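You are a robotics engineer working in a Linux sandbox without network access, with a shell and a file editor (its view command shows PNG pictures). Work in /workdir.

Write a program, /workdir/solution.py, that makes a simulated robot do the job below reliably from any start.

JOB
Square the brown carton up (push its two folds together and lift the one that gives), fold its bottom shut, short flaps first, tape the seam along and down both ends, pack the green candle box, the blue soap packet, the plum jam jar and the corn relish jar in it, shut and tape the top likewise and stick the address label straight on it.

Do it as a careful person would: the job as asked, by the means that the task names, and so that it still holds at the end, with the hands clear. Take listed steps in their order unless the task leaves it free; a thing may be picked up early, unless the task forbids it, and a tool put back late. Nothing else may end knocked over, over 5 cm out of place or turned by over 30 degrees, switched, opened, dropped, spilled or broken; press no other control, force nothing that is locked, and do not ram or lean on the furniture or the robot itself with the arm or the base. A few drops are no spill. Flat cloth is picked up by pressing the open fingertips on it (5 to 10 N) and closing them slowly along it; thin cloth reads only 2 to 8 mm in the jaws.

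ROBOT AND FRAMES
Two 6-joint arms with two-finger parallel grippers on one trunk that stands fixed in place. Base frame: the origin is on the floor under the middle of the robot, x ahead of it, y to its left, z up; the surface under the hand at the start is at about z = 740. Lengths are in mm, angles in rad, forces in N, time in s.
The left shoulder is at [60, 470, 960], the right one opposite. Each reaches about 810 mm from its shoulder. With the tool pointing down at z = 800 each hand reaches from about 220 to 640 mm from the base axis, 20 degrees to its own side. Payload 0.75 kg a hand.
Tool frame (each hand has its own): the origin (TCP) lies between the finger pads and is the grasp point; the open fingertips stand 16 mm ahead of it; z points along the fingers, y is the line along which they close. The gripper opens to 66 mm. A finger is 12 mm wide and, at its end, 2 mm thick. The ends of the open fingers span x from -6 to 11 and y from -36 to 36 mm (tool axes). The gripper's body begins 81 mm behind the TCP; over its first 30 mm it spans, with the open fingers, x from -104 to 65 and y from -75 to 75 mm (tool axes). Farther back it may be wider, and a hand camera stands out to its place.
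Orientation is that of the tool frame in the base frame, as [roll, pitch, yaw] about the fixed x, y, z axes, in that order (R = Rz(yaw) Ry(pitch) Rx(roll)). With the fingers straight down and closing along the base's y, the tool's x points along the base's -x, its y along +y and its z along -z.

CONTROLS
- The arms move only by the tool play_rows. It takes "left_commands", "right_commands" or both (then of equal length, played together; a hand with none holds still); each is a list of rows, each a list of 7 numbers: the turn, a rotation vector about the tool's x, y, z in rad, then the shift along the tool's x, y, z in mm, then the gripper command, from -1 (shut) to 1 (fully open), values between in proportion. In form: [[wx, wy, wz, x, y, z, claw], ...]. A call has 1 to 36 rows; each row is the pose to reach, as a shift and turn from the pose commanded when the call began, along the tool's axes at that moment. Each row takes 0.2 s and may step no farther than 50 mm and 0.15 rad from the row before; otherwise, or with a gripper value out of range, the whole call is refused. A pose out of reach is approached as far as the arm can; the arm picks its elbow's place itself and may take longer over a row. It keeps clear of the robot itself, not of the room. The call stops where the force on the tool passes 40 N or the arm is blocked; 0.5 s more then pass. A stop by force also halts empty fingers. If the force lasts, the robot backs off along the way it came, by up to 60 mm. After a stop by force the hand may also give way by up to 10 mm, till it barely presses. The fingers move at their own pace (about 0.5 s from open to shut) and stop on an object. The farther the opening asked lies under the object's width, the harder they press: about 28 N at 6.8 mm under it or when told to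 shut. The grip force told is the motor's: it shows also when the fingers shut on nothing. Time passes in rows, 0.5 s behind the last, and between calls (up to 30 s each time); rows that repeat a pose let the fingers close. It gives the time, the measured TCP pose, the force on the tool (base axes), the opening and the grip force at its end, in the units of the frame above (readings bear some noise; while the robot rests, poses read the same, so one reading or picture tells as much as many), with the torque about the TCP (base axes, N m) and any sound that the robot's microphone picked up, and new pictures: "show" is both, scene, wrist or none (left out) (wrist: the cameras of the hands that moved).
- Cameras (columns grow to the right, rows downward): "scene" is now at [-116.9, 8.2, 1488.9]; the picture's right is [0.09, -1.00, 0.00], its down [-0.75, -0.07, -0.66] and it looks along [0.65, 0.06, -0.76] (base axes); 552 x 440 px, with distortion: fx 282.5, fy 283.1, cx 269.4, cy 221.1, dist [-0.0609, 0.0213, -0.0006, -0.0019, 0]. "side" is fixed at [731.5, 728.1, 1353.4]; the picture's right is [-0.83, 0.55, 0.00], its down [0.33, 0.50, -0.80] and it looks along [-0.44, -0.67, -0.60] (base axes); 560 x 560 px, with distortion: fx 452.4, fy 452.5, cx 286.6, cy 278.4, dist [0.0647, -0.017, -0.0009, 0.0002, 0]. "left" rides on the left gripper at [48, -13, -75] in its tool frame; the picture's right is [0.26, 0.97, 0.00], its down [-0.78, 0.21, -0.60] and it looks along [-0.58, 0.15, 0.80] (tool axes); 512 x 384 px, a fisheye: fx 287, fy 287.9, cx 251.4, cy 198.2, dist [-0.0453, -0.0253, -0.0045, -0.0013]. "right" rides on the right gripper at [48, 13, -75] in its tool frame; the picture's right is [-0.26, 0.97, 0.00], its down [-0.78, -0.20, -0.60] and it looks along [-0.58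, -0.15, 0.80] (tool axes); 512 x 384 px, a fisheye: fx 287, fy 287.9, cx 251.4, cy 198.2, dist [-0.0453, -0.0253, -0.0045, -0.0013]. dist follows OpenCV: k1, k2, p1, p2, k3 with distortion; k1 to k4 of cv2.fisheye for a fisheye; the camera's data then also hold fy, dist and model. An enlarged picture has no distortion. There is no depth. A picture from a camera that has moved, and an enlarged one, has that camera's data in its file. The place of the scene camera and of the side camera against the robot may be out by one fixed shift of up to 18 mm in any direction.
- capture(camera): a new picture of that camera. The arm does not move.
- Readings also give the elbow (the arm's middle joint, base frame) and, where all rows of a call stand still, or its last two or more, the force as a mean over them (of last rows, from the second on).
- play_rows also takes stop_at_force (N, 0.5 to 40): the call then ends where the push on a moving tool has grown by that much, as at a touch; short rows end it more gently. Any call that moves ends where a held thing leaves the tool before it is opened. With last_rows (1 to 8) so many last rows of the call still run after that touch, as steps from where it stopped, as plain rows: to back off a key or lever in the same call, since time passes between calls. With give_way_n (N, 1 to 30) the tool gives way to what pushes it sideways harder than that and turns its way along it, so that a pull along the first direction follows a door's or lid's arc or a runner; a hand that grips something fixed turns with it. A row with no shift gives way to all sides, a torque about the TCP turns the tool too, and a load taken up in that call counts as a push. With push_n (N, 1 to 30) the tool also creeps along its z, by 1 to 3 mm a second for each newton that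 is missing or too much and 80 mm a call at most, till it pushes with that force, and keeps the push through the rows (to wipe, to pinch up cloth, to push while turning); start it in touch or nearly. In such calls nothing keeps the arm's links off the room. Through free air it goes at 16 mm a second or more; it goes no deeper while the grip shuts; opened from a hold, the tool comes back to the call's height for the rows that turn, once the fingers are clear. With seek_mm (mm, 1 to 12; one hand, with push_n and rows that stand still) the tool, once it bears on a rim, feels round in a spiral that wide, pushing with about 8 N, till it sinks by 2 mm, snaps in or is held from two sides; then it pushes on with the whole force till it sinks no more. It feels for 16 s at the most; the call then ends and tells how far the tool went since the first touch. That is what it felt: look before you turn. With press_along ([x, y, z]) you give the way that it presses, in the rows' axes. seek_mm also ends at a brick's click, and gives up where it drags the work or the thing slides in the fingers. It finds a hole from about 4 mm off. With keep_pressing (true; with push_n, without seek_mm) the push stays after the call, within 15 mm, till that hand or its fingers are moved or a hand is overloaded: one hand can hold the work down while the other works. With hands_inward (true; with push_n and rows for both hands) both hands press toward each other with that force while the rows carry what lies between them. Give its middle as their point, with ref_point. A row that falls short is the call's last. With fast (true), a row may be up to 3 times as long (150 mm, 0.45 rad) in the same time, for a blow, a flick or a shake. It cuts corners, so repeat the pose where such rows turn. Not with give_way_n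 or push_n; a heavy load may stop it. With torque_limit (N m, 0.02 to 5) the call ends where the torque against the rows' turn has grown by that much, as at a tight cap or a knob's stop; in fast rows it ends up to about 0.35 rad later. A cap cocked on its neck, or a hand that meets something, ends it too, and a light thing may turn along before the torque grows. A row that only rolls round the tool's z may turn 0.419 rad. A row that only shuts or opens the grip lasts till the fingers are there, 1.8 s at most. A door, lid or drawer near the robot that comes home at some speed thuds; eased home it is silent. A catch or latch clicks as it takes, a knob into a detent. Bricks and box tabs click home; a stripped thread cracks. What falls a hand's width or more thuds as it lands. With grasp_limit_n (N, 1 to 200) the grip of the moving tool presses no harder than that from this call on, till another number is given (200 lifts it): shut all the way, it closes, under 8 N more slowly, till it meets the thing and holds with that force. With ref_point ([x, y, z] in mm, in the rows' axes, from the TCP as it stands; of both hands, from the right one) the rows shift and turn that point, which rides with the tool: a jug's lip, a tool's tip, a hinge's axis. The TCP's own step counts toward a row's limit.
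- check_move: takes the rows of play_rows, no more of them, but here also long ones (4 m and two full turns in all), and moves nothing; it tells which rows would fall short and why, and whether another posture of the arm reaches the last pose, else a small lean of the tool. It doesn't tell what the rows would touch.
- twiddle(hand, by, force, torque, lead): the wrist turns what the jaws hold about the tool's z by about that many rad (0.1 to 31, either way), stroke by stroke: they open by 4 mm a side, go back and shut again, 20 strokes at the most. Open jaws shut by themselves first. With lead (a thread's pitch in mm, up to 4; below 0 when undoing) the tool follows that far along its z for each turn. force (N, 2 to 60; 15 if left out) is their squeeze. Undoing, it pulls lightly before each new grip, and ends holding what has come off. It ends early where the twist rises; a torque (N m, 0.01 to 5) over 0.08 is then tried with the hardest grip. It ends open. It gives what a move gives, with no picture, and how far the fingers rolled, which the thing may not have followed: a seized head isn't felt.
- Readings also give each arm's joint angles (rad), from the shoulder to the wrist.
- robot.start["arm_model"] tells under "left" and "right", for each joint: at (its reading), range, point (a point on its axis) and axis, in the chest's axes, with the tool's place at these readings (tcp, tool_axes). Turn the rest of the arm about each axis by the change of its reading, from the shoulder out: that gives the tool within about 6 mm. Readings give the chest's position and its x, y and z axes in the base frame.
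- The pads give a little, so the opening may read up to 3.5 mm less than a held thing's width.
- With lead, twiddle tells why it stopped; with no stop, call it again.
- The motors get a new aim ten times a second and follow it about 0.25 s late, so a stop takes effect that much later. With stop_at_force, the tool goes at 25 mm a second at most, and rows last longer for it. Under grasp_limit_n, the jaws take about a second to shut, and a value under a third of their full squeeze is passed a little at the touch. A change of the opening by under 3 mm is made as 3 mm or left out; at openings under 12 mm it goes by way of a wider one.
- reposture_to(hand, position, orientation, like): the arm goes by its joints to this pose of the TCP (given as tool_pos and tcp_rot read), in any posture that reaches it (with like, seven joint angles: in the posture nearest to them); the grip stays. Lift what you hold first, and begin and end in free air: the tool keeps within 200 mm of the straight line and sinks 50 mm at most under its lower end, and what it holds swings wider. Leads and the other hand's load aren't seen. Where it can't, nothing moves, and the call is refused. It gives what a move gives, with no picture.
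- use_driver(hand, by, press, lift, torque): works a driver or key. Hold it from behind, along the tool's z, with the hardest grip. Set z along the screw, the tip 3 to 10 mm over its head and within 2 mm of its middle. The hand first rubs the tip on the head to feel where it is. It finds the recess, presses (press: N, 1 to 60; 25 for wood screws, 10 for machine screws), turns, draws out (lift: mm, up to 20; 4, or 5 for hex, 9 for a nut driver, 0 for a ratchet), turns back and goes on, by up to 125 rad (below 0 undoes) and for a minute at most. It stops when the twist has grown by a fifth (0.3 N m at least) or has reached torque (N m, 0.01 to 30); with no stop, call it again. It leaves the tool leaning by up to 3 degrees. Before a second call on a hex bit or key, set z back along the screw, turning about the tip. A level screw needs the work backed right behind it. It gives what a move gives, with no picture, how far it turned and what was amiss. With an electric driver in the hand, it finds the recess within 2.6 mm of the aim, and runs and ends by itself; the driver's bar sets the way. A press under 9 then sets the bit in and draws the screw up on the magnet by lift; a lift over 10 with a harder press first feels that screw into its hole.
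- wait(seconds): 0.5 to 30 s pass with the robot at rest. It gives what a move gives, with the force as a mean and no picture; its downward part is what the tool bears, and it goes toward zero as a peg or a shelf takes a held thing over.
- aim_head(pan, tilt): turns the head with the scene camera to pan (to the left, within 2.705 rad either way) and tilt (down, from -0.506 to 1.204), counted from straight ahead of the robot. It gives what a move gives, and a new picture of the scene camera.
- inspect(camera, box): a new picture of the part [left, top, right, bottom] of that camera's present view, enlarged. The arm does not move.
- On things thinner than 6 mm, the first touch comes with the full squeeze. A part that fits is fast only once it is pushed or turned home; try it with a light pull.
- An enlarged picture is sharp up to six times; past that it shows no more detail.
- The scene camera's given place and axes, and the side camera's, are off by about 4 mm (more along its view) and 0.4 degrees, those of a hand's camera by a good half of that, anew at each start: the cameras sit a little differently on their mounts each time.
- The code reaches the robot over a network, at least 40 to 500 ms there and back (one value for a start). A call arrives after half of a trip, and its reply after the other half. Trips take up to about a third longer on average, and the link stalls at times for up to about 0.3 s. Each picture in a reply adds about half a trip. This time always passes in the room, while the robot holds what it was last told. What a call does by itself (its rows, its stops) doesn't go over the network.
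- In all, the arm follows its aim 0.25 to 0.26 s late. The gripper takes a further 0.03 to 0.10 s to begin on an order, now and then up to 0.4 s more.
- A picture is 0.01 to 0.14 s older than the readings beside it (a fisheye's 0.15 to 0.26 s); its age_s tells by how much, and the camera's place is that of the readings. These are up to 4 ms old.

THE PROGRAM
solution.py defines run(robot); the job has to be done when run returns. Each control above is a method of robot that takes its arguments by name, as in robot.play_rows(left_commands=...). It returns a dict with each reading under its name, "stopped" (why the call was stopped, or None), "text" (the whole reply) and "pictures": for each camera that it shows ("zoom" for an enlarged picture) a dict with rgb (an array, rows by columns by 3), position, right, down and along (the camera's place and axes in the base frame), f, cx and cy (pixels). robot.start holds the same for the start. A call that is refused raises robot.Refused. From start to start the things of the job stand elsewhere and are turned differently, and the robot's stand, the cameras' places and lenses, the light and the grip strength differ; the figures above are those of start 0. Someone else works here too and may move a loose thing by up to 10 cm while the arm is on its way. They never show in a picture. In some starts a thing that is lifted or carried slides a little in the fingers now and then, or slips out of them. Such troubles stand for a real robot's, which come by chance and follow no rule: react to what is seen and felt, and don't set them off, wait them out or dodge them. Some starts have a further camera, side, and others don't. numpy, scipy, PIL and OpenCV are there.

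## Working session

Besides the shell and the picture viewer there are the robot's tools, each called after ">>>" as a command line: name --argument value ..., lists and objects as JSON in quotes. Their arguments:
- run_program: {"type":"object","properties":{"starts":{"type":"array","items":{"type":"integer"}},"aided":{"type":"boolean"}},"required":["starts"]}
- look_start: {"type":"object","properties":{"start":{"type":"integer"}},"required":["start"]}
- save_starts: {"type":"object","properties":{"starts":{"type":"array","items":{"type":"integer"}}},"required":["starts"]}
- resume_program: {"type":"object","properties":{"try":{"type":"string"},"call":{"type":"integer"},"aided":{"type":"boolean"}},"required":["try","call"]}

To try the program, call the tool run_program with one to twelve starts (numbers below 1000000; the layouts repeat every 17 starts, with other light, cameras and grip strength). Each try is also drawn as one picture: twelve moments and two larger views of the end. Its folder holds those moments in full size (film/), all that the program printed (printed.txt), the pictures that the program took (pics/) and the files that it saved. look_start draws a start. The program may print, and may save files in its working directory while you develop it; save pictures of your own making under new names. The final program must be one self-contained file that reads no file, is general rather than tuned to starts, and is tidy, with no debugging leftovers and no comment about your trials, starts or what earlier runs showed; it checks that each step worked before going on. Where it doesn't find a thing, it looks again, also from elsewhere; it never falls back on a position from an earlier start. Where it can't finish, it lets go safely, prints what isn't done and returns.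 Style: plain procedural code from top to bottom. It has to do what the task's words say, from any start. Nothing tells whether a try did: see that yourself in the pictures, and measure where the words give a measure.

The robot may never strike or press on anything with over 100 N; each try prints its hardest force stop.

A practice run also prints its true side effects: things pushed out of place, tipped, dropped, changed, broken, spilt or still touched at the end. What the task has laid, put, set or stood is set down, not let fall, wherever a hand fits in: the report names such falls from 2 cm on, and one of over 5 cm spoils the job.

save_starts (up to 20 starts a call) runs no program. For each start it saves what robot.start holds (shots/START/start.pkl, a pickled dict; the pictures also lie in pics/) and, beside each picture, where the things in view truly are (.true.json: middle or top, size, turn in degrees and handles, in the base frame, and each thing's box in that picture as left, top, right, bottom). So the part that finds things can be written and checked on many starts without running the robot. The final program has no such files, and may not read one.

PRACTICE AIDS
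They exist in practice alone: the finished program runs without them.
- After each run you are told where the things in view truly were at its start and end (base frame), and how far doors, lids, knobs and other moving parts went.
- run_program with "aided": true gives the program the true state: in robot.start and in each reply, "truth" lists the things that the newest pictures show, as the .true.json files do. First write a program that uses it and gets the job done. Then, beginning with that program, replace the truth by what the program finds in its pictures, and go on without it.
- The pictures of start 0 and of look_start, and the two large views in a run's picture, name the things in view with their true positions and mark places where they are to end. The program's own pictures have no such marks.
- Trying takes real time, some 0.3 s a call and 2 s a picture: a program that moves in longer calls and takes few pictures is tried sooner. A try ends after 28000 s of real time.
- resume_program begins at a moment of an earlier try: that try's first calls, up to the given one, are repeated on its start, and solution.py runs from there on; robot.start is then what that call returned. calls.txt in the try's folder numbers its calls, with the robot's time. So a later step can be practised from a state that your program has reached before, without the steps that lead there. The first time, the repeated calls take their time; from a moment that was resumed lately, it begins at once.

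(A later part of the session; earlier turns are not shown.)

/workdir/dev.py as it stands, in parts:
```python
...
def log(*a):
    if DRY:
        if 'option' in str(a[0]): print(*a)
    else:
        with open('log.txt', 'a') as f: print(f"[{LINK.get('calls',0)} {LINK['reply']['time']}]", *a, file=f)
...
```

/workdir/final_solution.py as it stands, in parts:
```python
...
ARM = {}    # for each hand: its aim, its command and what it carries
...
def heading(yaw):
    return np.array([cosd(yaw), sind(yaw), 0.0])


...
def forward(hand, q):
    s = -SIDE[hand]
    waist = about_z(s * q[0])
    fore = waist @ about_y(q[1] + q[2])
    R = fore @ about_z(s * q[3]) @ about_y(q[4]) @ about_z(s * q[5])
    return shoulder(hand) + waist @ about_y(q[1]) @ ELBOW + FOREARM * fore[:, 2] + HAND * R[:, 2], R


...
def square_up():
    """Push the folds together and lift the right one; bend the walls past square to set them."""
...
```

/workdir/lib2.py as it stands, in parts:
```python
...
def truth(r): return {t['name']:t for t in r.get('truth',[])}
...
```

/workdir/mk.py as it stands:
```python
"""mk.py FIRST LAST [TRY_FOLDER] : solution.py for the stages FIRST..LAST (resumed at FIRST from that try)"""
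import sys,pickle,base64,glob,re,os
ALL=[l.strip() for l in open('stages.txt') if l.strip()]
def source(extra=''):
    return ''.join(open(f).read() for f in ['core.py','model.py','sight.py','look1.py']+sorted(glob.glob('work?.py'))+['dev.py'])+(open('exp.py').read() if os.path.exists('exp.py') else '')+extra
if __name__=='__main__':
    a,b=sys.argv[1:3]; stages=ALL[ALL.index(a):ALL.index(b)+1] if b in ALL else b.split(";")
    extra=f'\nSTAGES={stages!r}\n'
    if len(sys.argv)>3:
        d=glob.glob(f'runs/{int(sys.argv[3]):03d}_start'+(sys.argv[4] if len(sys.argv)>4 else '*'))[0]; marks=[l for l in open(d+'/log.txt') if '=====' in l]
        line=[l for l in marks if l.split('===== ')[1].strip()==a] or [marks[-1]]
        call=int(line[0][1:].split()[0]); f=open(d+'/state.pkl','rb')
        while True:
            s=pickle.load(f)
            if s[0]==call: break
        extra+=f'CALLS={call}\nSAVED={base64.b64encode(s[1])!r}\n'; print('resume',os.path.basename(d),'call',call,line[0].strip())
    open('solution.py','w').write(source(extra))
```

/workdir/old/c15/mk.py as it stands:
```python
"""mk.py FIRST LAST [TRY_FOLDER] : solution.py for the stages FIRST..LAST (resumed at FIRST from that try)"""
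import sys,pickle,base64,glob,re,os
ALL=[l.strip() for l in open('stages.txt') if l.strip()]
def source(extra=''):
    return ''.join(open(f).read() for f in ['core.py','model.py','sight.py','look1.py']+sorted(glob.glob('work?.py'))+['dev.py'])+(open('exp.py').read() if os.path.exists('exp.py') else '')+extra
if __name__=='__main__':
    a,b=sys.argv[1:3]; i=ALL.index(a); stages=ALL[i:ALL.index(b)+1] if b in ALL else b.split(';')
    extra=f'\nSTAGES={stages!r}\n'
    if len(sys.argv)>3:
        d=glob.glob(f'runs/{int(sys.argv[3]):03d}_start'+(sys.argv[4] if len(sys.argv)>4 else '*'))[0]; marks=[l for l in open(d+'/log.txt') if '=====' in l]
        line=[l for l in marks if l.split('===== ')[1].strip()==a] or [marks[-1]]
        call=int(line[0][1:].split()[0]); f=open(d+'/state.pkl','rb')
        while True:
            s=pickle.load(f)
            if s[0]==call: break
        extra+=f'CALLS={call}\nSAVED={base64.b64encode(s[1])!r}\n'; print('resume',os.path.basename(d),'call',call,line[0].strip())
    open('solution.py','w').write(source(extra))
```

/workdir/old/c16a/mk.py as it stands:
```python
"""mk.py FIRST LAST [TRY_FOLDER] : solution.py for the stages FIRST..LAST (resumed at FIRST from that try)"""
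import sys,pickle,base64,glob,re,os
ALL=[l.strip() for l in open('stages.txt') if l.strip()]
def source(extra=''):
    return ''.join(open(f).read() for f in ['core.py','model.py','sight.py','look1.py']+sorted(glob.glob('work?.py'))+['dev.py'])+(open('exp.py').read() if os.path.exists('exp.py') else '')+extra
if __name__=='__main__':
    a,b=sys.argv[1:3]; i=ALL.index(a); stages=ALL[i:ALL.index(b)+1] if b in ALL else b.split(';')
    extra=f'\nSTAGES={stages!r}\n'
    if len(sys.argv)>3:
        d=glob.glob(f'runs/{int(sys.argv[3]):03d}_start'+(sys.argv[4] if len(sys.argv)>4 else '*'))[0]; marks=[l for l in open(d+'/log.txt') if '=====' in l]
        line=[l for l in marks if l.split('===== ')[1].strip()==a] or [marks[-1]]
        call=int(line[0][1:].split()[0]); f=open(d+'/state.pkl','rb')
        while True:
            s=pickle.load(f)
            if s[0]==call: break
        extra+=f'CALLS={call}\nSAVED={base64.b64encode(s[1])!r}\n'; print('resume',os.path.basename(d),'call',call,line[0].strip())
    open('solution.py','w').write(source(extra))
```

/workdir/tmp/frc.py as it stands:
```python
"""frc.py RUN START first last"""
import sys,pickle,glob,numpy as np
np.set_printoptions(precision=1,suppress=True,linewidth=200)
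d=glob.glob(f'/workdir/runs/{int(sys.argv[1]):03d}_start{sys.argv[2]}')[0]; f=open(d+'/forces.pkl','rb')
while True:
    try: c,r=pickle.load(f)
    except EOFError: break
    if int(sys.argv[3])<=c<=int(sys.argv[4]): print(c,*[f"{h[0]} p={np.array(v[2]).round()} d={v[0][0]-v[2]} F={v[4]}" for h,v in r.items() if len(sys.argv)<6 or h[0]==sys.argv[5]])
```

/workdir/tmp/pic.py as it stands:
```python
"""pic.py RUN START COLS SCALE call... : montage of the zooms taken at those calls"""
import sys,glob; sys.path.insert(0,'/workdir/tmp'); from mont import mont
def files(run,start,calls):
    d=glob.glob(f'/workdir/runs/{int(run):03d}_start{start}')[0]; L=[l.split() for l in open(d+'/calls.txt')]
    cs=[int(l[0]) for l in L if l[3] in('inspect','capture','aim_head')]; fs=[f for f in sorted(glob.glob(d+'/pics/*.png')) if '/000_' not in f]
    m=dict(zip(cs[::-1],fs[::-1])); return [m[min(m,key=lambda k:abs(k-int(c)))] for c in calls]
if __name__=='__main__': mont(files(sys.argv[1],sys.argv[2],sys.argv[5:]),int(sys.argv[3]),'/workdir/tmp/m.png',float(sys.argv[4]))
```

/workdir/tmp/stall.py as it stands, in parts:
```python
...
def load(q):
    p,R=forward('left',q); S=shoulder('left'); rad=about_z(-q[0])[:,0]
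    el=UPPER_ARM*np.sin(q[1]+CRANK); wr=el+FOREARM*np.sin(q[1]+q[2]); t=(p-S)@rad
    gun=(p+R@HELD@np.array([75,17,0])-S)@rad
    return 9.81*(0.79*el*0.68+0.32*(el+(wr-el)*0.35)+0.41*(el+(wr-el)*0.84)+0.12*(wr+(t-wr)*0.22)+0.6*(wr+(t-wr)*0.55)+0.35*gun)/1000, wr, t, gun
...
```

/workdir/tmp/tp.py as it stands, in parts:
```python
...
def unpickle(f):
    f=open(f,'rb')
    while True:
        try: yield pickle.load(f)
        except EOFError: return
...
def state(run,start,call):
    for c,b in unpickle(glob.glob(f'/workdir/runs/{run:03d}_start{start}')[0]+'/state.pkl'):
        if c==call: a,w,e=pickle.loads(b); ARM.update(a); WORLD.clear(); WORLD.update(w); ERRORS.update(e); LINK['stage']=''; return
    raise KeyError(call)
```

View /workdir/tmp/m1.png

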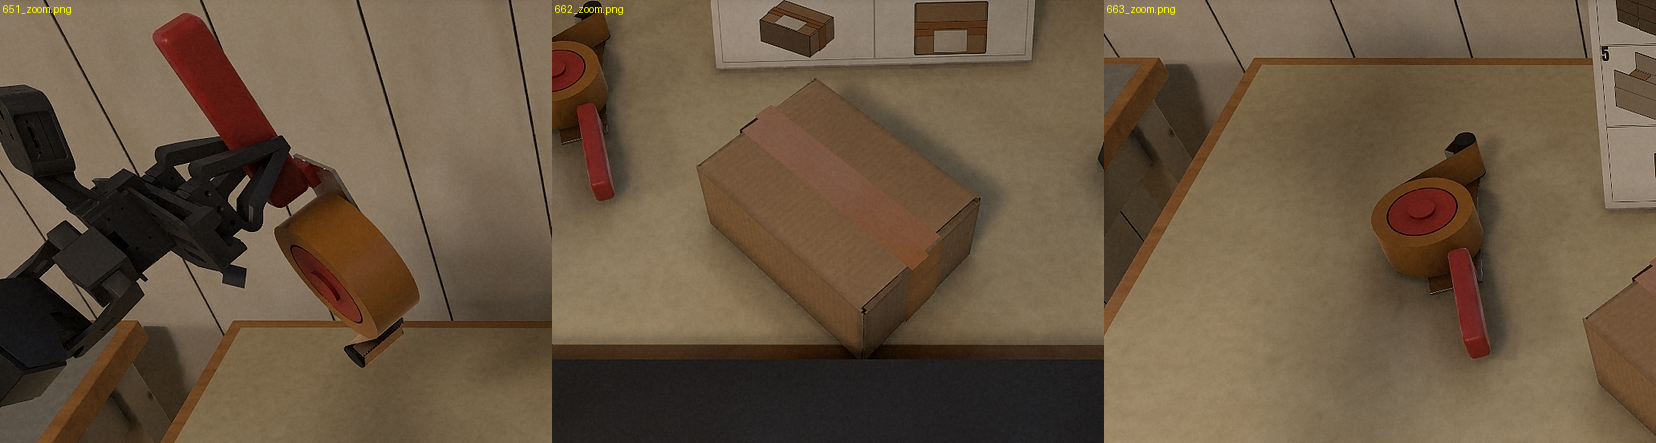

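```bash
cd /workdir && cat > tmp/gs.py <<'E'
import glob,pickle,re
n=0
for d in sorted(glob.glob('runs/*_start*')):
    r=int(d.split('/')[1][:3])
    if r<90: continue
    try: L=open(d+'/log.txt').read().split('\n')
    except: continue
    k=sum('===== take_gun' in l for l in L); n+=k
    st=None
    for l in L:
        if '=====' in l: st=l.split('=====')[1]
        if ('held thing left' in l and '!!' in l and ('gun' in st or 'tape' in st)) or 'gun is not in' in l or 'askew' in l:
            c=int(l[1:].split()[0]); print(d,st,l[:110])
            try:
                f=open(d+'/truth.pkl','rb'); last=None; first=None
                while True:
                    try: t=pickle.load(f)
                    except EOFError: break
                    for o in t[2]:
                        if o['name']=='red tape gun':
                            first=first or o
                            if t[0]>c+3 and last is None: last=o
                for o in(first,last): print('     ',o and {k:o[k] for k in('centre','yaw','tilt','foot_top_z')})
            except Exception as e: print(e)
print(n,'takes')
E
python3 tmp/gs.py; sed -n 1,264p work3.py | sed -n '/^def let_go/,/^def pack/p'
```

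```text
runs/090_start27  tape_far_end() [301 578.9] !! ["left hand out of reach, approached as far as the arm can: row 16 (row 16: the arm can't take 
      {'centre': [620.0, 272.0, 769.0], 'yaw': -94.0, 'tilt': 0, 'foot_top_z': [740.0, 798.0]}
      None
runs/091_start19  tape_far_end() [271 515.4] !! ["left hand out of reach, approached as far as the arm can: row 2 (row 2: the arm can't take th
      {'centre': [609.0, 350.0, 769.0], 'yaw': -82.0, 'tilt': 0, 'foot_top_z': [740.0, 798.0]}
      None
runs/091_start25  tape_far_end() [274 584.9] !! ['stopped in row 10 (left hand): the held thing left the tool; the commanded pose is now the me
      {'centre': [654.0, 310.0, 769.0], 'yaw': -82.0, 'tilt': 0, 'foot_top_z': [740.0, 798.0]}
      None
runs/091_start33  tape_far_end() [688 1235.3] !! ['stopped in row 6 (left hand): the held thing left the tool; the commanded pose is now the me
      {'centre': [585.0, 490.0, 769.0], 'yaw': -95.0, 'tilt': 0, 'foot_top_z': [740.0, 798.0]}
      None
runs/093_start36  tape_far_end() # [524 891.7] !! ['stopped in row 3 (left hand): the held thing left the tool; the commanded pose is now the mea
      {'centre': [609.0, 350.0, 769.0], 'yaw': -82.0, 'tilt': 0, 'foot_top_z': [740.0, 798.0]}
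      {'centre': [687.0, 280.0, 897.0], 'yaw': -144.0, 'tilt': 73, 'foot_top_z': [738.0, 1055.0]}
runs/093_start36  tape_far_end() # [536 906.7] !! ['stopped in row 3 (left hand): the held thing left the tool; the commanded pose is now the mea
      {'centre': [609.0, 350.0, 769.0], 'yaw': -82.0, 'tilt': 0, 'foot_top_z': [740.0, 798.0]}
      None
runs/093_start36  tape_far_end() # [537 908.3] !! ['stopped in row 1 (left hand): the held thing left the tool; the commanded pose is now the mea
      {'centre': [609.0, 350.0, 769.0], 'yaw': -82.0, 'tilt': 0, 'foot_top_z': [740.0, 798.0]}
      None
runs/093_start43  put_gun_back() # [566 1073.2] !! ['stopped in row 6 (left hand): the held thing left the tool; the commanded pose is now the me
      {'centre': [631.0, 281.0, 769.0], 'yaw': -76.0, 'tilt': 0, 'foot_top_z': [740.0, 798.0]}
      None
runs/093_start47  put_gun_back() # [564 1124.9] !! ['stopped in row 3 (left hand): the held thing left the tool; the commanded pose is now the me
      {'centre': [603.0, 406.0, 769.0], 'yaw': -88.0, 'tilt': 0, 'foot_top_z': [740.0, 798.0]}
      {'centre': [560.0, 317.0, 767.0], 'yaw': 114.0, 'tilt': 176, 'foot_top_z': [727.0, 808.0]}
runs/097_start68  put_gun_back() # [543 943.4] !! ['heard: thud', 'stopped in row 5 (left hand): the held thing left the tool; the commanded pose
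      {'centre': [596.0, 426.0, 769.0], 'yaw': -77.0, 'tilt': 0, 'foot_top_z': [740.0, 798.0]}
      {'centre': [446.0, 284.0, 769.0], 'yaw': -9.0, 'tilt': 0, 'foot_top_z': [740.0, 798.0]}
runs/097_start80  tape_near_end() # [474 992.5] !! ['stopped in row 5 (left hand): the held thing left the tool; the commanded pose is now the mea
      {'centre': [551.0, 402.0, 769.0], 'yaw': -88.0, 'tilt': 0, 'foot_top_z': [740.0, 798.0]}
      None
runs/102_start89  take_gun() [698 1408.5] !! ['stopped in row 7 (left hand): the held thing left the tool; the commanded pose is now the me
      {'centre': [451.0, 422.0, 769.0], 'yaw': -97.0, 'tilt': 0, 'foot_top_z': [740.0, 798.0]}
      {'centre': [447.0, 433.0, 769.0], 'yaw': -98.0, 'tilt': 0, 'foot_top_z': [740.0, 798.0]}
runs/107_start212  take_gun() # [471 939.8] !! ['stopped in row 7 (left hand): the held thing left the tool; the commanded pose is now the mea
      {'centre': [654.0, 310.0, 769.0], 'yaw': -82.0, 'tilt': 0, 'foot_top_z': [740.0, 798.0]}
      {'centre': [651.0, 313.0, 769.0], 'yaw': -97.0, 'tilt': 0, 'foot_top_z': [740.0, 798.0]}
runs/112_start119  put_gun_back() # [596 1253.8] !! ['heard: thud', 'stopped in row 7 (left hand): the held thing left the tool; the commanded pos
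      {'centre': [596.0, 426.0, 769.0], 'yaw': -77.0, 'tilt': 0, 'foot_top_z': [740.0, 798.0]}
      {'centre': [549.0, 363.0, 769.0], 'yaw': 19.0, 'tilt': 0, 'foot_top_z': [740.0, 798.0]}
runs/112_start122  take_gun() # [492 1035.1] !! ['stopped in row 10 (left hand): the held thing left the tool; the commanded pose is now the m
      {'centre': [550.0, 306.0, 769.0], 'yaw': -82.0, 'tilt': 0, 'foot_top_z': [740.0, 798.0]}
      {'centre': [531.0, 327.0, 769.0], 'yaw': -81.0, 'tilt': 0, 'foot_top_z': [740.0, 798.0]}
runs/112_start122  take_gun() # [524 1114.0] !! ['stopped in row 8 (left hand): the held thing left the tool; the commanded pose is now the me
      {'centre': [550.0, 306.0, 769.0], 'yaw': -82.0, 'tilt': 0, 'foot_top_z': [740.0, 798.0]}
      {'centre': [519.0, 338.0, 769.0], 'yaw': -82.0, 'tilt': 0, 'foot_top_z': [740.0, 798.0]}
239 takes
def let_go(opening):
    ARM['left']['load'] = WORLD['held'] = None
    jaws('left', opening)


def room_at(name, point, low_keys):
    """The room that a good at this point leaves to the carton, to the hand that packs it and to the left hand's keys."""
    half, turned = np.array(GOODS[name]) / 2, turn(Z, WORLD['things'][name][1])
    station = block(WORLD['station'] + 14 * Y, [LONG + 80, SHORT + 84, 400], turn(Z, 39))
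    spread = block(WORLD['station'] + 20 * Y, [LONG + 10, SHORT + 120, 400], turn(Z, 44))
    return min(distance_to_block(point, station) - half[0], distance_to_block(point, spread) - 42,
               *[hand_room(shifted(key, 0, 0), (point, half, turned)) for key in low_keys])


def free_place(name, low_keys):
    """The nearest place out of the way among the other things, and how high a good is lifted to it."""
    start, radius = WORLD['things'][name][0], np.hypot(*GOODS[name][:2]) / 2 - 8 * ('jar' in name)
    front = min(WORLD['things'][good][0][0] for good in GOODS)
    gun = WORLD['things']['red tape gun'][0]
    found = []
    for x in np.arange(max(front, 240), gun[0], 15):
        for y in np.arange(start[1], gun[1] + 160, 15):
            place = np.array([x, y, start[2]])
            room = np.min([distance_to_block(np.linspace(start, place, 12), other) - radius
                           for key, other in WORLD['blocks'].items() if key != name], 0)
            lift = 7 if room.min() >= min(12, room[0]) else 85
            cost = (np.linalg.norm(place - start) + lift + 20 * max(0, 35 - room_at(name, place, low_keys))
                    + 20 * max(0, 35 - room[-1]))
            found.append((cost, place, lift))
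    return min(found, key=lambda f: f[0])[1:]


def set_aside(name, low_keys):
    def options():
        place, lift = free_place(name, low_keys)
        way = place - WORLD['things'][name][0]
        return [[shifted(k, 70 * Z), k, shifted(k, lift * Z, 0), (k[0] + way + lift * Z, turn(Z, swing) @ k[1], 0),
                 (k[0] + way, turn(Z, swing) @ k[1], 0)]
                for swing in (0, 50) for pitch in (0, 12, -12) for k in grips_on(name, pitch)]

    keys = take(name, options)
    centre, yaw = WORLD['things'][name]
    place = centre + keys[-1][0] - keys[1][0]
    log('   option: slide', name, centre[:2], place[:2], (keys[2][0] - keys[1][0])[2], [round(room_at(name, p, low_keys)) for p in (centre, place)])
    move('left', *keys[2:], step=12)
    let_go(OPEN)
    set_thing(name, [*place[:2], yaw + angle_between(keys[1][1], keys[-1][1])])
    nudge('left', 80 * Z)


def clear_goods():
    """Set those goods aside that stand where the carton is made up."""
    low_keys = [flipping_keys('left', 15, yaw, 0, 0, 0, 1)[-1] for yaw in (24, 34)]
    if WORLD['box']['wall'] < 60:
        low_keys += fold_path('left', [2], fold_ways()['left'])[1:3]
    for name in sorted(GOODS, key=lambda name: -WORLD['things'][name][0][1]):
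        if room_at(name, WORLD['things'][name][0], low_keys) <= 8:
            set_aside(name, low_keys)


def draw_open_carton(middle, yaw):
    """The right hand pinches the near flap from above and draws the carton there."""
    def keys(lean, flip):
        def key(middle, u, opening):
            n = np.cross(Z, u)
            point = middle - (LONG / 2 + 2) * u - 40 * n + (RIM['upright'] - TABLE + 56) * Z
            return tips_at(point, axes(n * sind(lean) - Z * cosd(lean), flip * u), opening)

        pinch, there = key(WORLD['box']['middle'], WORLD['box']['u'], 50), key(middle, heading(yaw), 0)
        return [shifted(pinch, 50 * Z), pinch, there, shifted(there, 0, 50), shifted(there, 60 * Z, 50)]

    way = approach({'right': lambda: [keys(lean, flip) for lean in (0, 12) for flip in (1, -1)]}, look_at_carton)['right']
    move('right', way[1], step=15)
    jaws('right', 0)
    if not 1 < gap('right') < 7:
        raise Trouble('the near flap is not between the fingers')
    move('right', way[2], step=9)
    set_box(middle=middle, u=heading(yaw))
    jaws('right', 50)
    move('right', way[-1])
    park('right')
    look_at_carton()


def free_grips(name, least):
    """Ways to lift a good, empty where the carton is in the way; close to its flaps, the hand may lean away."""
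    carton = WORLD['blocks']['carton']
    close = 'jar' not in name and distance_to_block(WORLD['things'][name][0], carton) < 70
    return [[shifted(k, 70 * Z), k, shifted(k, 110 * Z, 0)] if hand_room(k, carton) > least and (close or not more) else []
            for more in (0, 18) for k in grips_on(name, PLACES[name][4] + more)]


def fetch_out(name):
    """Draw the carton away from a good, as far as the feeder allows, and set the good aside."""
    wall = np.linspace(at(-LONG / 2, -SHORT / 2, -50), at(LONG / 2, -SHORT / 2, -50), 9)
    way = max([0] + [way for way in range(20, 101, 10)
                     if distance_to_block(wall - way * Y, WORLD['blocks']['feeder']).min() > 18])
    park('left')
    draw_open_carton(WORLD['box']['middle'] - way * Y, yaw_of(WORLD['box']['u']))
    set_aside(name, [])
    park('left')


def packing_keys(name, pitch, offset):
```

```bash
cd /workdir && cat runs/112_start119/printed.txt | tail -20; grep -n "TROUBLE\|gun up\| held \[" runs/112_start119/log.txt | cut -c1-150; python3 tmp/frc.py 112 119 590 598 l; grep -n "put_gun_back" runs/112_start119/log.txt | cut -c1-170; sed -n '/put_gun_back() #/,$p' runs/097_start68/log.txt | head -8 | cut -c1-200; for r in 106_start102 107_start204; do  sed -n '/put_gun_back() #/,$p' runs/$r/log.txt | head -8 | cut -c1-200; done
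```

```text
pack: stopped in row 6 (left hand): the held thing left the tool; the commanded pose is now the measured one
seal: stopped in row 7 (left hand): the held thing left the tool; the commanded pose is now the measured one
done 1397.6
116:[198 440.0] gun up l: e=[  1.4  -0.  -17.9] F=[ 0. -1. -7.] gap=22/21N r: e=[ 2.1 -1.6 13.5] F=[ 5.  4. 10.] gap=66/0N
118:[204 452.1]    held [ 9. -4. -4. -2.  1.  0.] m 0.76 roller [-162.   11.  -20.] err c [ -5.   1. -12.] h [ -3.  -1. -13.]
119:[209 457.8]    held [10. -4. -4. -2.  1.  0.] m 0.74 roller [-157.    8.  -10.] err c [ -4.  -1. -13.] h [ -2.  -3. -14.]
128:[220 477.0]    held [12. -5. -5. -1. -2. -1.] m 0.74 roller [-157.   -4.  -14.] err c [-5.  1. -9.] h [ -2.  -1. -10.]
129:[222 479.2]    held [14. -5. -5. -1. -2.  0.] m 0.76 roller [-152.    3.  -12.] err c [ -5.   2. -11.] h [ -4.  -0. -11.]
144:[235 502.1]    held [ 23.  -9. -10.  -0.  -3.   1.] m 0.58 roller [-114.    9.   16.] err c [-8.  6. -3.] h [-9.  5. -4.]
145:[239 506.9]    held [23. -6. -8. -1.  0. -1.] m 0.70 roller [-117.   14.   25.] err c [-7.  6. -2.] h [-4.  1. -4.]
146:[243 511.4]    held [26. -6. -8. -1. -2.  0.] m 0.69 roller [-106.    0.   23.] err c [-6.  4. -6.] h [-6.  2. -7.]
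177:[270 563.0]    held [23. -1. -5.  1. -1.  1.] m 0.53 roller [154.   2.  12.] err c [ 0. -1. -2.] h [ 0.  0. -3.]
179:[276 570.2]    held [19.  1. -3.  1. -1.  2.] m 0.54 roller [157.  -2.   2.] err c [ 4. -2. -5.] h [ 4. -1. -5.]
180:[279 573.7]    held [17.  3. -1.  1. -1.  2.] m 0.53 roller [155.  -1.   5.] err c [ 6. -4. -6.] h [ 6. -2. -6.]
181:[281 575.9]    held [15.  4. -0.  1. -1.  2.] m 0.54 roller [154.  -0.   4.] err c [ 9. -5. -9.] h [ 8. -3. -8.]
195:[297 615.5]    held [24. -2. -8.  0. -2. -4.] m 0.66 roller [381. 163.  13.] err c [-9.  2. -4.] h [ 3.  1. -7.]
244:[369 809.3] TROUBLE stopped in row 6 (left hand): the held thing left the tool; the commanded pose is now the measured one pack:2165 approach:534 
321:[516 1109.0] gun up l: e=[  2.1  -0.3 -11.4] F=[ 0. -0. -8.] gap=22/21N r: e=[ 4.8 -1.2 14.3] F=[5. 2. 9.] gap=66/0N
323:[522 1120.7]    held [ 7. -3. -3. -2. -4.  1.] m 0.75 roller [-156.   -5.  -16.] err c [ -3.   0. -13.] h [ -3.  -1. -13.]
324:[524 1122.8]    held [ 9. -3. -3. -2. -3.  1.] m 0.78 roller [-157.    8.  -11.] err c [ -3.   0. -12.] h [ -2.  -1. -13.]
341:[538 1144.8]    held [12. -5. -7. -1. -9.  0.] m 0.78 roller [-115.   -8.   22.] err c [-5.  4. -7.] h [-5.  3. -7.]
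342:[541 1148.3]    held [13. -5. -6. -1. -8.  0.] m 0.69 roller [-112.    9.   26.] err c [-5.  4. -7.] h [-4.  2. -7.]
371:[569 1201.2]    held [ 8. -1. -2.  2. -9.  1.] m 0.54 roller [157. -11.  14.] err c [ 1. -2. -3.] h [ 1. -0. -3.]
373:[575 1208.3]    held [ 5.  3.  0.  1. -9.  2.] m 0.66 roller [156.  -2.   1.] err c [ 5. -4. -7.] h [ 5. -2. -6.]
374:[580 1214.3]    held [ 2.  4.  2.  1. -9.  2.] m 0.67 roller [156.  -1.   3.] err c [ 7. -4. -9.] h [ 7. -3. -7.]
389:[594 1250.8]    held [  7.  -1.  -3.   2. -11.  -0.] m 0.66 roller [399.  68. 107.] err c [-2.  2. -1.] h [ 3.  1. -2.]
392:[596 1256.7] TROUBLE stopped in row 7 (left hand): the held thing left the tool; the commanded pose is now the measured one seal:2386 tape_seam:19
590 l p=[ 483.  185. 1093.] d=[-5.4 -0.2 16.3] F=[4.7, -1.4, -6.1]
591 l p=[ 483.  184. 1093.] d=[-5.   0.4 16.5] F=[4.9, -2.2, -5.1]
592 l p=[ 564.  374. 1147.] d=[ 2.  -0.3  6.8] F=[-4.8, -0.1, -3.7]
593 l p=[ 566.  374. 1150.] d=[ 2.5 -1.9  6.3] F=[-4.8, -0.4, -3.5]
595 l p=[ 576.  379. 1077.] d=[ 0.3 -0.9  0.5] F=[0.2, 0.5, -2.0]
596 l p=[ 585.  381. 1037.] d=[ 27.2  40.7 -84.3] F=[-0.2, -0.6, 0.5]
597 l p=[ 585.  381. 1037.] d=[0. 0. 0.] F=[0.4, -0.1, 0.4]
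598 l p=[ 585.  381. 1037.] d=[0. 0. 0.] F=[0.6, -0.2, -0.1]
193:[292 608.9] ===== put_gun_back()
194:[292 608.9]    put_gun_back left option 0/4 margin 0.12 q4 0.60 elbow 1.00 {}
196:[297 615.5]    put_gun_back left option 0/4 margin 0.13 q4 0.99 elbow 1.07 {}
387:[591 1246.8] ===== put_gun_back() #
388:[591 1246.8]    put_gun_back left option 0/4 margin 0.12 q4 0.70 elbow 0.97 {}
390:[594 1250.8]    put_gun_back left option 0/4 margin 0.12 q4 1.02 elbow 1.02 {}
392:[596 1256.7] TROUBLE stopped in row 7 (left hand): the held thing left the tool; the commanded pose is now the measured one seal:2386 tape_seam:1914 g:2531 put_gun_ba
[538 938.4] ===== put_gun_back() #
[538 938.4]    put_gun_back left option 0/4 margin 0.12 q4 0.65 elbow 1.00 {}
[541 941.7]    held [  8.  -1. -11.   1. -12.  -5.] m 0.58 roller [395.  93. 106.] err c [-9.  7. -6.] h [ 3.  6. -9.]
[541 941.7]    put_gun_back left option 0/4 margin 0.12 q4 1.00 elbow 1.04 {}
[543 943.4] !! ['heard: thud', 'stopped in row 5 (left hand): the held thing left the tool; the commanded pose is now the measured one']
[543 945.4] TROUBLE stopped in row 5 (left hand): the held thing left the tool; the commanded pose is now the measured one seal:2236 tape_seam:1818 g:2369 put_gun_back:1782 move:282 play:275
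[551 964.8]    marks [6129. 5977. 4064.]
[552 964.8] look [355.  10.] yaw 40 wall 94 m 0.94 err [-1.  6. -1.  7.] 
[501 894.5] ===== put_gun_back() #
[501 894.5]    put_gun_back left option 0/4 margin 0.12 q4 0.90 elbow 1.04 {}
[504 899.2]    held [ 6.  2. -6. -1.  1. -5.] m 0.60 roller [390. 144. 124.] err c [-2.  1. -9.] h [  7.   1. -12.]
[504 899.2]    put_gun_back left option 0/4 margin 0.12 q4 1.00 elbow 1.00 {}
[509 915.3] ===== take_gun() #
[509 915.3]    take_gun left option 0/4 margin 0.10 q4 0.92 elbow 0.99 {}
[512 917.5]    saw tape [599. 425. -76.] m 0.87 err [ 5. -5.  0.]
[518 932.9] gun up l: e=[ 0.1 -0.7 -5.3] F=[ 0.  1. -7.] gap=22/33N r: e=[ 4.8 -0.  13.5] F=[7. 2. 8.] gap=66/0N
[566 1039.8] ===== put_gun_back() #
[566 1039.8]    put_gun_back left option 0/4 margin 0.12 q4 0.84 elbow 1.02 {}
[569 1043.2]    held [ -0.  -1. -13.   1.  -2.   2.] m 0.68 roller [404. 113. 105.] err c [-9.  9. -2.] h [ 3.  9. -5.]
[569 1043.2]    put_gun_back left option 0/4 margin 0.13 q4 1.02 elbow 1.04 {}
[581 1081.4] look [355.  36.] yaw 41 wall 94 m 0.87 err [-1.  6. -0.  7.] 
[581 1081.4]    tape [17. 16. 16. 16. 15. 13. 11. 11. 10.  9. 10.  9. 10.  9.  9.  9.  8.  8.  8.]
[581 1081.4]    tape [20. 20. 20.]
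[582 1081.4]    saw tape [587. 426. -78.] m 0.71
```

```bash
cd /workdir && export OMP_NUM_THREADS=1; cat tmp/so.py; python3 tmp/so.py 2>&1 | cut -c1-210 | tail -42
```

```text
exec(open('/workdir/tmp/tp.py').read())
for run,start in [(112,127),(107,205),(112,126),(112,122),(112,120),(112,129),(107,212),(107,211),(109,216)]:
    d=f'runs/{run}_start{start}'; L=open(d+'/log.txt').read().split('\n')
    i=[k for k,l in enumerate(L) if ' caged ' in l][0]; c1=int(L[i][1:].split()[0]); c0=int(L[i-1][1:].split()[0])
    cs=int([l for l in L if 'square_up()' in l][0][1:].split()[0]); state(run,start,cs)
    tr=[t for t in unpickle(d+'/truth.pkl') if t[0]==c1+1][0]; T={t['name']:t for t in tr[2]}
    u=-heading(T['brown carton']['yaw']); top=np.array(T['brown carton back wall']['centre']); edge=top-120*u+1.75*Z
    print(run,start,'wall',180-T['brown carton back wall']['now'],L[i-1].split(' r: ')[1])
    for c,F in unpickle(d+'/forces.pkl'):
        if c0<=c<=c1:
            q=np.delete(np.array(F['right'][1]),2)+ARM['right']['offset']; p,R=forward('right',q); s=np.sign(R[:,1]@u); w=28 if np.degrees(np.arcsin(R[:,2]@u))<17 else 34
            tips=[p+R@[2,k*s*w,16]-edge for k in (1,-1)]
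            ql=np.delete(np.array(F['left'][1]),2)+ARM['left']['offset']; pl=forward('left',ql)[0]
            print('   ',c,'lean %.1f'%np.degrees(np.arcsin(R[:,2]@u)),'inner',np.round([tips[0]@u,tips[0][2]]),'outer',np.round([tips[1]@u,tips[1][2]]),'F',np.round([np.array(F['right'][4])@u,F['right'][4][2]]),'L',round((pl-edge)@u))
    94 lean 27.9 inner [59. 30.] outer [-1. -2.] F [-9. 14.] L 244
112 126 wall 95.3 e=[0.4 2.9 7.3] F=[4. 2. 3.] gap=54/0N
    83 lean 13.1 inner [41. 12.] outer [-14.  -1.] F [3. 3.] L 244
    84 lean 1.1 inner [38.  3.] outer [-18.   2.] F [-4.  8.] L 242
    85 lean 25.6 inner [52.  2.] outer [ -9. -28.] F [-11.  11.] L 246
    86 lean 25.4 inner [53.  1.] outer [ -9. -28.] F [-9. 14.] L 246
112 122 wall 94.2 e=[ 3.9 -3.2  7.8] F=[4. 0. 3.] gap=54/1N
    119 lean 12.3 inner [39. 10.] outer [-15.  -2.] F [1. 3.] L 251
    120 lean 0.5 inner [39.  2.] outer [-17.   2.] F [-4.  6.] L 249
    121 lean 0.3 inner [39.  2.] outer [-17.   2.] F [-2.  8.] L 249
    122 lean 25.4 inner [57.  2.] outer [ -4. -27.] F [-9. 13.] L 251
112 120 wall 95.4 e=[0.  2.9 8.9] F=[3. 3. 3.] gap=54/0N
    186 lean 13.2 inner [43.  9.] outer [-11.  -4.] F [3. 3.] L 246
    187 lean 1.1 inner [41.  1.] outer [-15.  -0.] F [-6.  7.] L 246
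    188 lean 25.7 inner [58.  1.] outer [ -3. -29.] F [-11.  11.] L 249
    189 lean 25.6 inner [58.  0.] outer [ -3. -29.] F [-8. 15.] L 249
112 129 wall 95.3 e=[-0.2 -1.   8.6] F=[3. 1. 2.] gap=54/1N
    136 lean 12.5 inner [35.  8.] outer [-19.  -4.] F [1. 2.] L 244
    137 lean 0.8 inner [34.  0.] outer [-22.  -0.] F [-4.  7.] L 241
    138 lean 25.4 inner [50. -0.] outer [-11. -30.] F [-14.  12.] L 243
107 212 wall 93.6 e=[-0.7  4.1  7. ] F=[-3. -3. -1.] gap=54/1N
    94 lean 12.4 inner [50. 11.] outer [-5. -1.] F [-2. -1.] L 255
    95 lean 0.6 inner [44.  2.] outer [-11.   2.] F [-2.  6.] L 253
    96 lean 0.3 inner [44.  3.] outer [-12.   3.] F [-3.  9.] L 253
    97 lean 25.1 inner [60.  2.] outer [ -1. -27.] F [-3.  6.] L 253
    98 lean 25.1 inner [60.  2.] outer [ -1. -27.] F [-4. 12.] L 253
107 211 wall 54.5 e=[2.1 0.5 9.5] F=[3. 2. 2.] gap=54/1N
    81 lean 12.7 inner [151.  41.] outer [97. 29.] F [3. 2.] L 356
    82 lean 0.7 inner [151.  34.] outer [95. 33.] F [-4.  7.] L 356
    83 lean 25.1 inner [168.  30.] outer [106.   1.] F [-7. 10.] L 354
    84 lean 25.1 inner [169.  31.] outer [107.   2.] F [-9. 13.] L 354
109 216 wall 35.80000000000001 e=[ 1.5 -0.1  7.6] F=[5. 3. 3.] gap=54/1N
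    84 lean 12.6 inner [198.  80.] outer [144.  68.] F [3. 3.] L 405
    85 lean 0.7 inner [197.  73.] outer [141.  72.] F [-6.  6.] L 405
    86 lean 0.3 inner [197.  73.] outer [141.  73.] F [-6.  8.] L 405
    87 lean 24.1 inner [213.  57.] outer [151.  30.] F [-5. -0.] L 402
    88 lean 22.9 inner [211.  46.] outer [149.  19.] F [2. 2.] L 402
    89 lean 21.2 inner [207.  31.] outer [144.   6.] F [1. 3.] L 402
    90 lean 20.6 inner [205.  26.] outer [141.   2.] F [0. 2.] L 402
    91 lean 20.6 inner [205.  26.] outer [141.   2.] F [1. 3.] L 402
    92 lean 20.6 inner [205.  26.] outer [141.   2.] F [2. 3.] L 402
    93 lean 20.6 inner [205.  26.] outer [141.   2.] F [1. 3.] L 402
```

```bash
cd /workdir && export OMP_NUM_THREADS=1; python3 tmp/so.py 2>&1 | cut -c1-210 | head -12; cat > tmp/so2.py <<'E'
exec(open('/workdir/tmp/tp.py').read())
import glob,sys
for d in sorted(sum([glob.glob(f'runs/{r}_start*') for r in sys.argv[1:]],[])):
    run,start=int(d[5:8]),int(d.split('start')[1]); L=open(d+'/log.txt').read().split('\n')
    for i in [k for k,l in enumerate(L) if ' caged ' in l]:
      try:
        c1=int(L[i][1:].split()[0]); c0=int([l for l in L[:i] if '] arc ' in l][-1][1:].split()[0])
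        cs=int([l for l in L if 'square_up()' in l][0][1:].split()[0]); state(run,start,cs)
        tr=[t for t in unpickle(d+'/truth.pkl') if t[0]==c1+1][0]; T={t['name']:t for t in tr[2]}
        u=-heading(T['brown carton']['yaw']); top=np.array(T['brown carton back wall']['centre']); edge=top-120*u+1.75*Z
        s_=f"{run} {start:3d} wall {180-T['brown carton back wall']['now']:3.0f}"
        Fs=[(c,F) for c,F in unpickle(d+'/forces.pkl') if c0<=c<=c1]
        for c,F in (Fs[0],Fs[1],Fs[-1]):
            q=np.delete(np.array(F['right'][1]),2)+ARM['right']['offset']; p,R=forward('right',q); s=np.sign(R[:,1]@u); w=28 if np.degrees(np.arcsin(R[:,2]@u))<17 else 34
            tips=[p+R@[2,k*s*w,16]-edge for k in (1,-1)]
            s_+=f" | lean {np.degrees(np.arcsin(R[:,2]@u)):3.0f} in {tips[0]@u:3.0f},{tips[0][2]:3.0f} out {tips[1]@u:3.0f},{tips[1][2]:3.0f} F {np.array(F['right'][4])@u:3.0f},{F['right'][4][2]:3.0f}"
        print(s_)
      except Exception as e: print(d,repr(e))
E
python3 tmp/so2.py 106 107 109 112
```

```text
112 127 wall 93.9 e=[-0.7  1.   7.5] F=[-0. -1. -1.] gap=54/1N
    93 lean 12.0 inner [47.  9.] outer [-7. -3.] F [-1. -1.] L 253
    94 lean 0.3 inner [43.  0.] outer [-13.  -0.] F [-3.  5.] L 250
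    95 lean -0.2 inner [44.  0.] outer [-12.   1.] F [-3.  9.] L 250
    96 lean 25.4 inner [64. 26.] outer [ 3. -3.] F [-3. 23.] L 251
    97 lean 25.4 inner [64. 26.] outer [ 3. -3.] F [-4. 15.] L 251
107 205 wall 99.7 e=[1.9 1.3 8.4] F=[3. 4. 3.] gap=55/0N
    89 lean 12.9 inner [34. 13.] outer [-20.   0.] F [4. 3.] L 239
    90 lean 0.8 inner [34.  5.] outer [-22.   5.] F [-5.  7.] L 237
    91 lean 27.8 inner [56. 31.] outer [-4. -1.] F [-10.  26.] L 243
    92 lean 28.0 inner [58. 31.] outer [-2. -1.] F [-12.  19.] L 244
    93 lean 27.8 inner [59. 30.] outer [-1. -2.] F [-10.  17.] L 244
106 102 wall  93 | lean  13 in  45,  9 out -10, -3 F  -6,  2 | lean   0 in  41,  1 out -15,  0 F  -7,  2 | lean  25 in  56,  1 out  -6,-28 F -12, 12
106 103 wall  95 | lean  12 in  44, 10 out -11, -2 F   4,  0 | lean   1 in  41,  1 out -15,  0 F  -6,  6 | lean  25 in  59,  0 out  -3,-29 F  -9, 15
106 104 wall  95 | lean  12 in  47, 10 out  -7, -2 F   2,  0 | lean   1 in  45,  2 out -11,  1 F  -5,  3 | lean  25 in  59,  1 out  -3,-27 F -12, 14
106 105 wall  94 | lean  13 in  41, 10 out -13, -2 F   1,  2 | lean   1 in  41,  2 out -15,  1 F  -5,  5 | lean  25 in  57,  2 out  -5,-27 F -10, 14
106 107 wall  99 | lean  12 in  39, 10 out -16, -2 F   3,  4 | lean   0 in  36,  3 out -20,  2 F  -6,  7 | lean  28 in  61, 27 out   1, -5 F -11, 14
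106 109 wall  95 | lean  13 in  35,  7 out -19, -5 F   2,  1 | lean   1 in  35,  1 out -21, -0 F  -4,  6 | lean  26 in  54,  0 out  -8,-29 F -11, 12
106 112 wall  97 | lean  13 in  34, 12 out -20, -1 F   3,  3 | lean   1 in  34,  2 out -22,  1 F  -5,  8 | lean  25 in  50,  2 out -11,-27 F  -8, 12
106 116 wall  94 | lean  12 in  47,  8 out  -8, -3 F  -0, -0 | lean   0 in  45,  1 out -11,  1 F  -3,  6 | lean  25 in  59,  0 out  -3,-28 F  -9, 16
106 116 wall  95 | lean  13 in  47,  3 out  -7,-10 F  -0, -2 | lean   2 in  46, -0 out -10, -2 F   1, 13 | lean  25 in  58, -0 out  -3,-30 F  -4, 13
106 118 wall  96 | lean  13 in  37,  8 out -17, -5 F   3,  2 | lean   1 in  38,  1 out -18, -0 F  -6,  6 | lean  25 in  52, -1 out  -9,-30 F -16, 12
106  89 wall  94 | lean  12 in  47, 11 out  -8, -1 F   1,  3 | lean   1 in  45,  4 out -11,  3 F  -5,  6 | lean  25 in  59,  2 out  -3,-26 F -13, 13
106  90 wall  98 | lean  13 in  43,  6 out -12, -7 F   3,  3 | lean   1 in  41, -2 out -15, -3 F  -6,  8 | lean  25 in  57, -3 out  -4,-32 F -13, 12
106  96 wall  94 | lean  12 in  45, 11 out -10, -0 F   1,  2 | lean   0 in  43,  5 out -13,  4 F  -5,  5 | lean  25 in  60,  3 out  -2,-26 F -10, 14
107 107 wall  95 | lean  13 in  46, 10 out  -9, -2 F   3,  5 | lean   1 in  44,  1 out -12,  0 F  -6,  7 | lean  25 in  59, -0 out  -3,-29 F -16, 13
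107 204 wall  94 | lean  12 in  45,  7 out  -9, -5 F  -7,  2 | lean   0 in  42, -0 out -14, -0 F  -6,  3 | lean  25 in  59, -1 out  -3,-30 F -10, 13
107 205 wall 100 | lean  13 in  34, 13 out -20,  0 F   4,  3 | lean   1 in  34,  5 out -22,  5 F  -5,  7 | lean  28 in  59, 30 out  -1, -2 F  -9, 14
107 206 wall  95 | lean  12 in  47,  9 out  -8, -3 F   2,  2 | lean   0 in  43,  1 out -13,  0 F  -5,  4 | lean  25 in  59,  1 out  -3,-28 F -10, 13
107 207 wall  95 | lean  12 in  41,  9 out -13, -3 F   1,  1 | lean   1 in  40,  1 out -16,  1 F  -4,  5 | lean  25 in  57,  1 out  -5,-28 F -11, 14
107 208 wall  95 | lean  12 in  44, 10 out -11, -2 F   3,  2 | lean   1 in  43,  4 out -13,  3 F  -5,  7 | lean  25 in  57,  2 out  -4,-27 F -13, 13
107 209 wall  96 | lean  13 in  40, 10 out -14, -2 F   2,  6 | lean   1 in  40,  3 out -16,  2 F  -5, 10 | lean  26 in  56,  1 out  -5,-28 F -14, 14
107 210 wall  96 | lean  12 in  34,  9 out -21, -3 F   2,  6 | lean   1 in  36,  2 out -20,  1 F  -4, 11 | lean  25 in  51, -0 out -11,-29 F -16, 16
107 211 wall  54 | lean  13 in 151, 41 out  97, 29 F   3,  2 | lean   1 in 151, 34 out  95, 33 F  -4,  7 | lean  25 in 169, 31 out 107,  2 F  -9, 13
107 211 wall  94 | lean  13 in  39, 11 out -15, -2 F   3,  0 | lean   1 in  39,  1 out -17,  1 F  -4,  8 | lean  25 in  56,  1 out  -6,-28 F  -9, 12
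107 212 wall  94 | lean  12 in  50, 11 out  -5, -1 F  -2, -1 | lean   1 in  44,  2 out -11,  2 F  -2,  6 | lean  25 in  60,  2 out  -1,-27 F  -4, 12
107 213 wall  33 | lean  13 in 190, 84 out 135, 72 F  -6,  5 | lean   1 in 189, 78 out 133, 77 F  -5,  7 | lean  21 in 201, 41 out 137, 16 F   1,  2
107 213 wall  93 | lean  13 in  31,  9 out -24, -4 F  -4,  5 | lean   0 in  28, -0 out -28, -1 F  -5,  3 | lean  25 in  49, -0 out -12,-29 F  -5, 12
107 214 wall  97 | lean  13 in  34, 11 out -20, -2 F   3,  4 | lean   1 in  33,  2 out -23,  1 F  -4,  8 | lean  25 in  50,  2 out -11,-28 F  -9, 12
109 210 wall  97 | lean  12 in  36, 10 out -19, -2 F   2,  4 | lean   1 in  35,  1 out -21,  0 F  -4,  7 | lean  25 in  49,  0 out -13,-28 F -13, 14
109 213 wall  96 | lean  12 in  34,  9 out -21, -3 F  -6,  3 | lean   0 in  32,  1 out -24,  1 F  -5,  2 | lean  25 in  48, -0 out -13,-29 F -13, 13
109 215 wall  95 | lean  13 in  48,  9 out  -7, -4 F   3,  2 | lean   1 in  43,  0 out -13, -0 F  -5,  3 | lean  25 in  58,  0 out  -3,-29 F -10, 12
109 216 wall  36 | lean  13 in 198, 80 out 144, 68 F   3,  3 | lean   1 in 197, 73 out 141, 72 F  -6,  6 | lean  21 in 205, 26 out 141,  2 F   1,  3
109 216 wall  92 | lean  12 in  48,  4 out  -5, -8 F  -1, -1 | lean   0 in  48,  0 out  -6, -0 F  -3,  6 | lean  24 in  59,  1 out  -1,-28 F -10, 16
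109 217 wall  97 | lean  13 in  37,  9 out -18, -3 F   5,  2 | lean   1 in  33,  2 out -23,  1 F  -6,  4 | lean  25 in  51,  0 out -11,-29 F -11, 14
109 218 wall  94 | lean  12 in  48, 10 out  -7, -2 F  -0, -1 | lean   0 in  47,  2 out  -9,  2 F  -2,  7 | lean  25 in  61,  1 out  -1,-27 F  -9, 15
109 219 wall  93 | lean  12 in  45, 12 out -10, -0 F   1,  2 | lean   0 in  39,  3 out -17,  3 F  -6,  3 | lean  25 in  57,  4 out  -5,-25 F  -7, 15
109 220 wall  94 | lean  12 in  40,  9 out -15, -3 F   3,  3 | lean   0 in  38,  1 out -18,  1 F  -5,  5 | lean  25 in  53,  0 out  -9,-29 F -15, 14
109 223 wall  95 | lean  12 in  43, 10 out -11, -2 F   1,  6 | lean   0 in  42,  1 out -14,  1 F  -5,  8 | lean  25 in  58,  1 out  -4,-28 F -10, 14
109 224 wall  95 | lean  12 in  41, 10 out -14, -2 F   1,  1 | lean   1 in  40,  2 out -16,  2 F  -4,  7 | lean  25 in  57,  1 out  -5,-28 F -10, 13
109 230 wall  96 | lean  13 in  31,  9 out -24, -3 F  -5,  6 | lean   1 in  29,  1 out -27,  0 F  -5,  6 | lean  26 in  47,  0 out -14,-29 F -12, 14
109 231 wall  96 | lean  13 in  36, 10 out -19, -2 F   1,  4 | lean   1 in  37,  1 out -19,  1 F  -4,  8 | lean  25 in  51,  1 out -10,-28 F -11, 12
112 119 wall  94 | lean  12 in  43,  9 out -12, -3 F  -6,  4 | lean   0 in  40,  2 out -16,  2 F  -6,  3 | lean  25 in  56,  1 out  -6,-27 F -12, 13
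112 120 wall  95 | lean  13 in  43,  9 out -11, -4 F   3,  3 | lean   1 in  41,  1 out -15, -0 F  -6,  7 | lean  26 in  58,  0 out  -3,-29 F  -8, 15
112 121 wall  94 | lean  13 in  45, 10 out -10, -3 F   2,  3 | lean   0 in  43,  1 out -13,  1 F  -5,  7 | lean  25 in  60,  1 out  -1,-28 F  -9, 13
112 122 wall  94 | lean  12 in  39, 10 out -15, -2 F   1,  3 | lean   0 in  39,  2 out -17,  2 F  -4,  6 | lean  25 in  57,  2 out  -4,-27 F  -9, 13
112 123 wall  94 | lean  12 in  45, 11 out -10, -1 F   2,  3 | lean   1 in  43,  3 out -13,  2 F  -4,  8 | lean  25 in  57,  2 out  -5,-26 F -11, 14
112 124 wall  95 | lean  13 in  46, 10 out  -9, -3 F   3,  4 | lean   1 in  46,  1 out -10,  0 F  -7,  6 | lean  26 in  59, -0 out  -2,-29 F -14, 14
112 125 wall  95 | lean  13 in  39,  9 out -16, -3 F   1,  3 | lean   1 in  38,  0 out -18, -1 F  -4, 10 | lean  25 in  52, -0 out -10,-29 F -12, 13
112 126 wall  95 | lean  13 in  41, 12 out -14, -1 F   3,  3 | lean   1 in  38,  3 out -18,  2 F  -4,  8 | lean  25 in  53,  1 out  -9,-28 F  -9, 14
112 127 wall  94 | lean  12 in  47,  9 out  -7, -3 F  -1, -1 | lean   0 in  43,  0 out -13, -0 F  -3,  5 | lean  25 in  64, 26 out   3, -3 F  -4, 15
112 128 wall  96 | lean  12 in  34, 11 out -20, -1 F  -6,  4 | lean   0 in  31,  3 out -25,  3 F  -6,  4 | lean  24 in  49,  2 out -12,-27 F -12, 13
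112 129 wall  95 | lean  12 in  35,  8 out -19, -4 F   1,  2 | lean   1 in  34,  0 out -22, -0 F  -4,  7 | lean  25 in  50, -0 out -11,-30 F -14, 12
112 130 wall  96 | lean  13 in  45, 13 out -10,  0 F   2,  3 | lean   0 in  44,  5 out -12,  4 F  -6,  5 | lean  25 in  59,  4 out  -2,-25 F -10, 13
```

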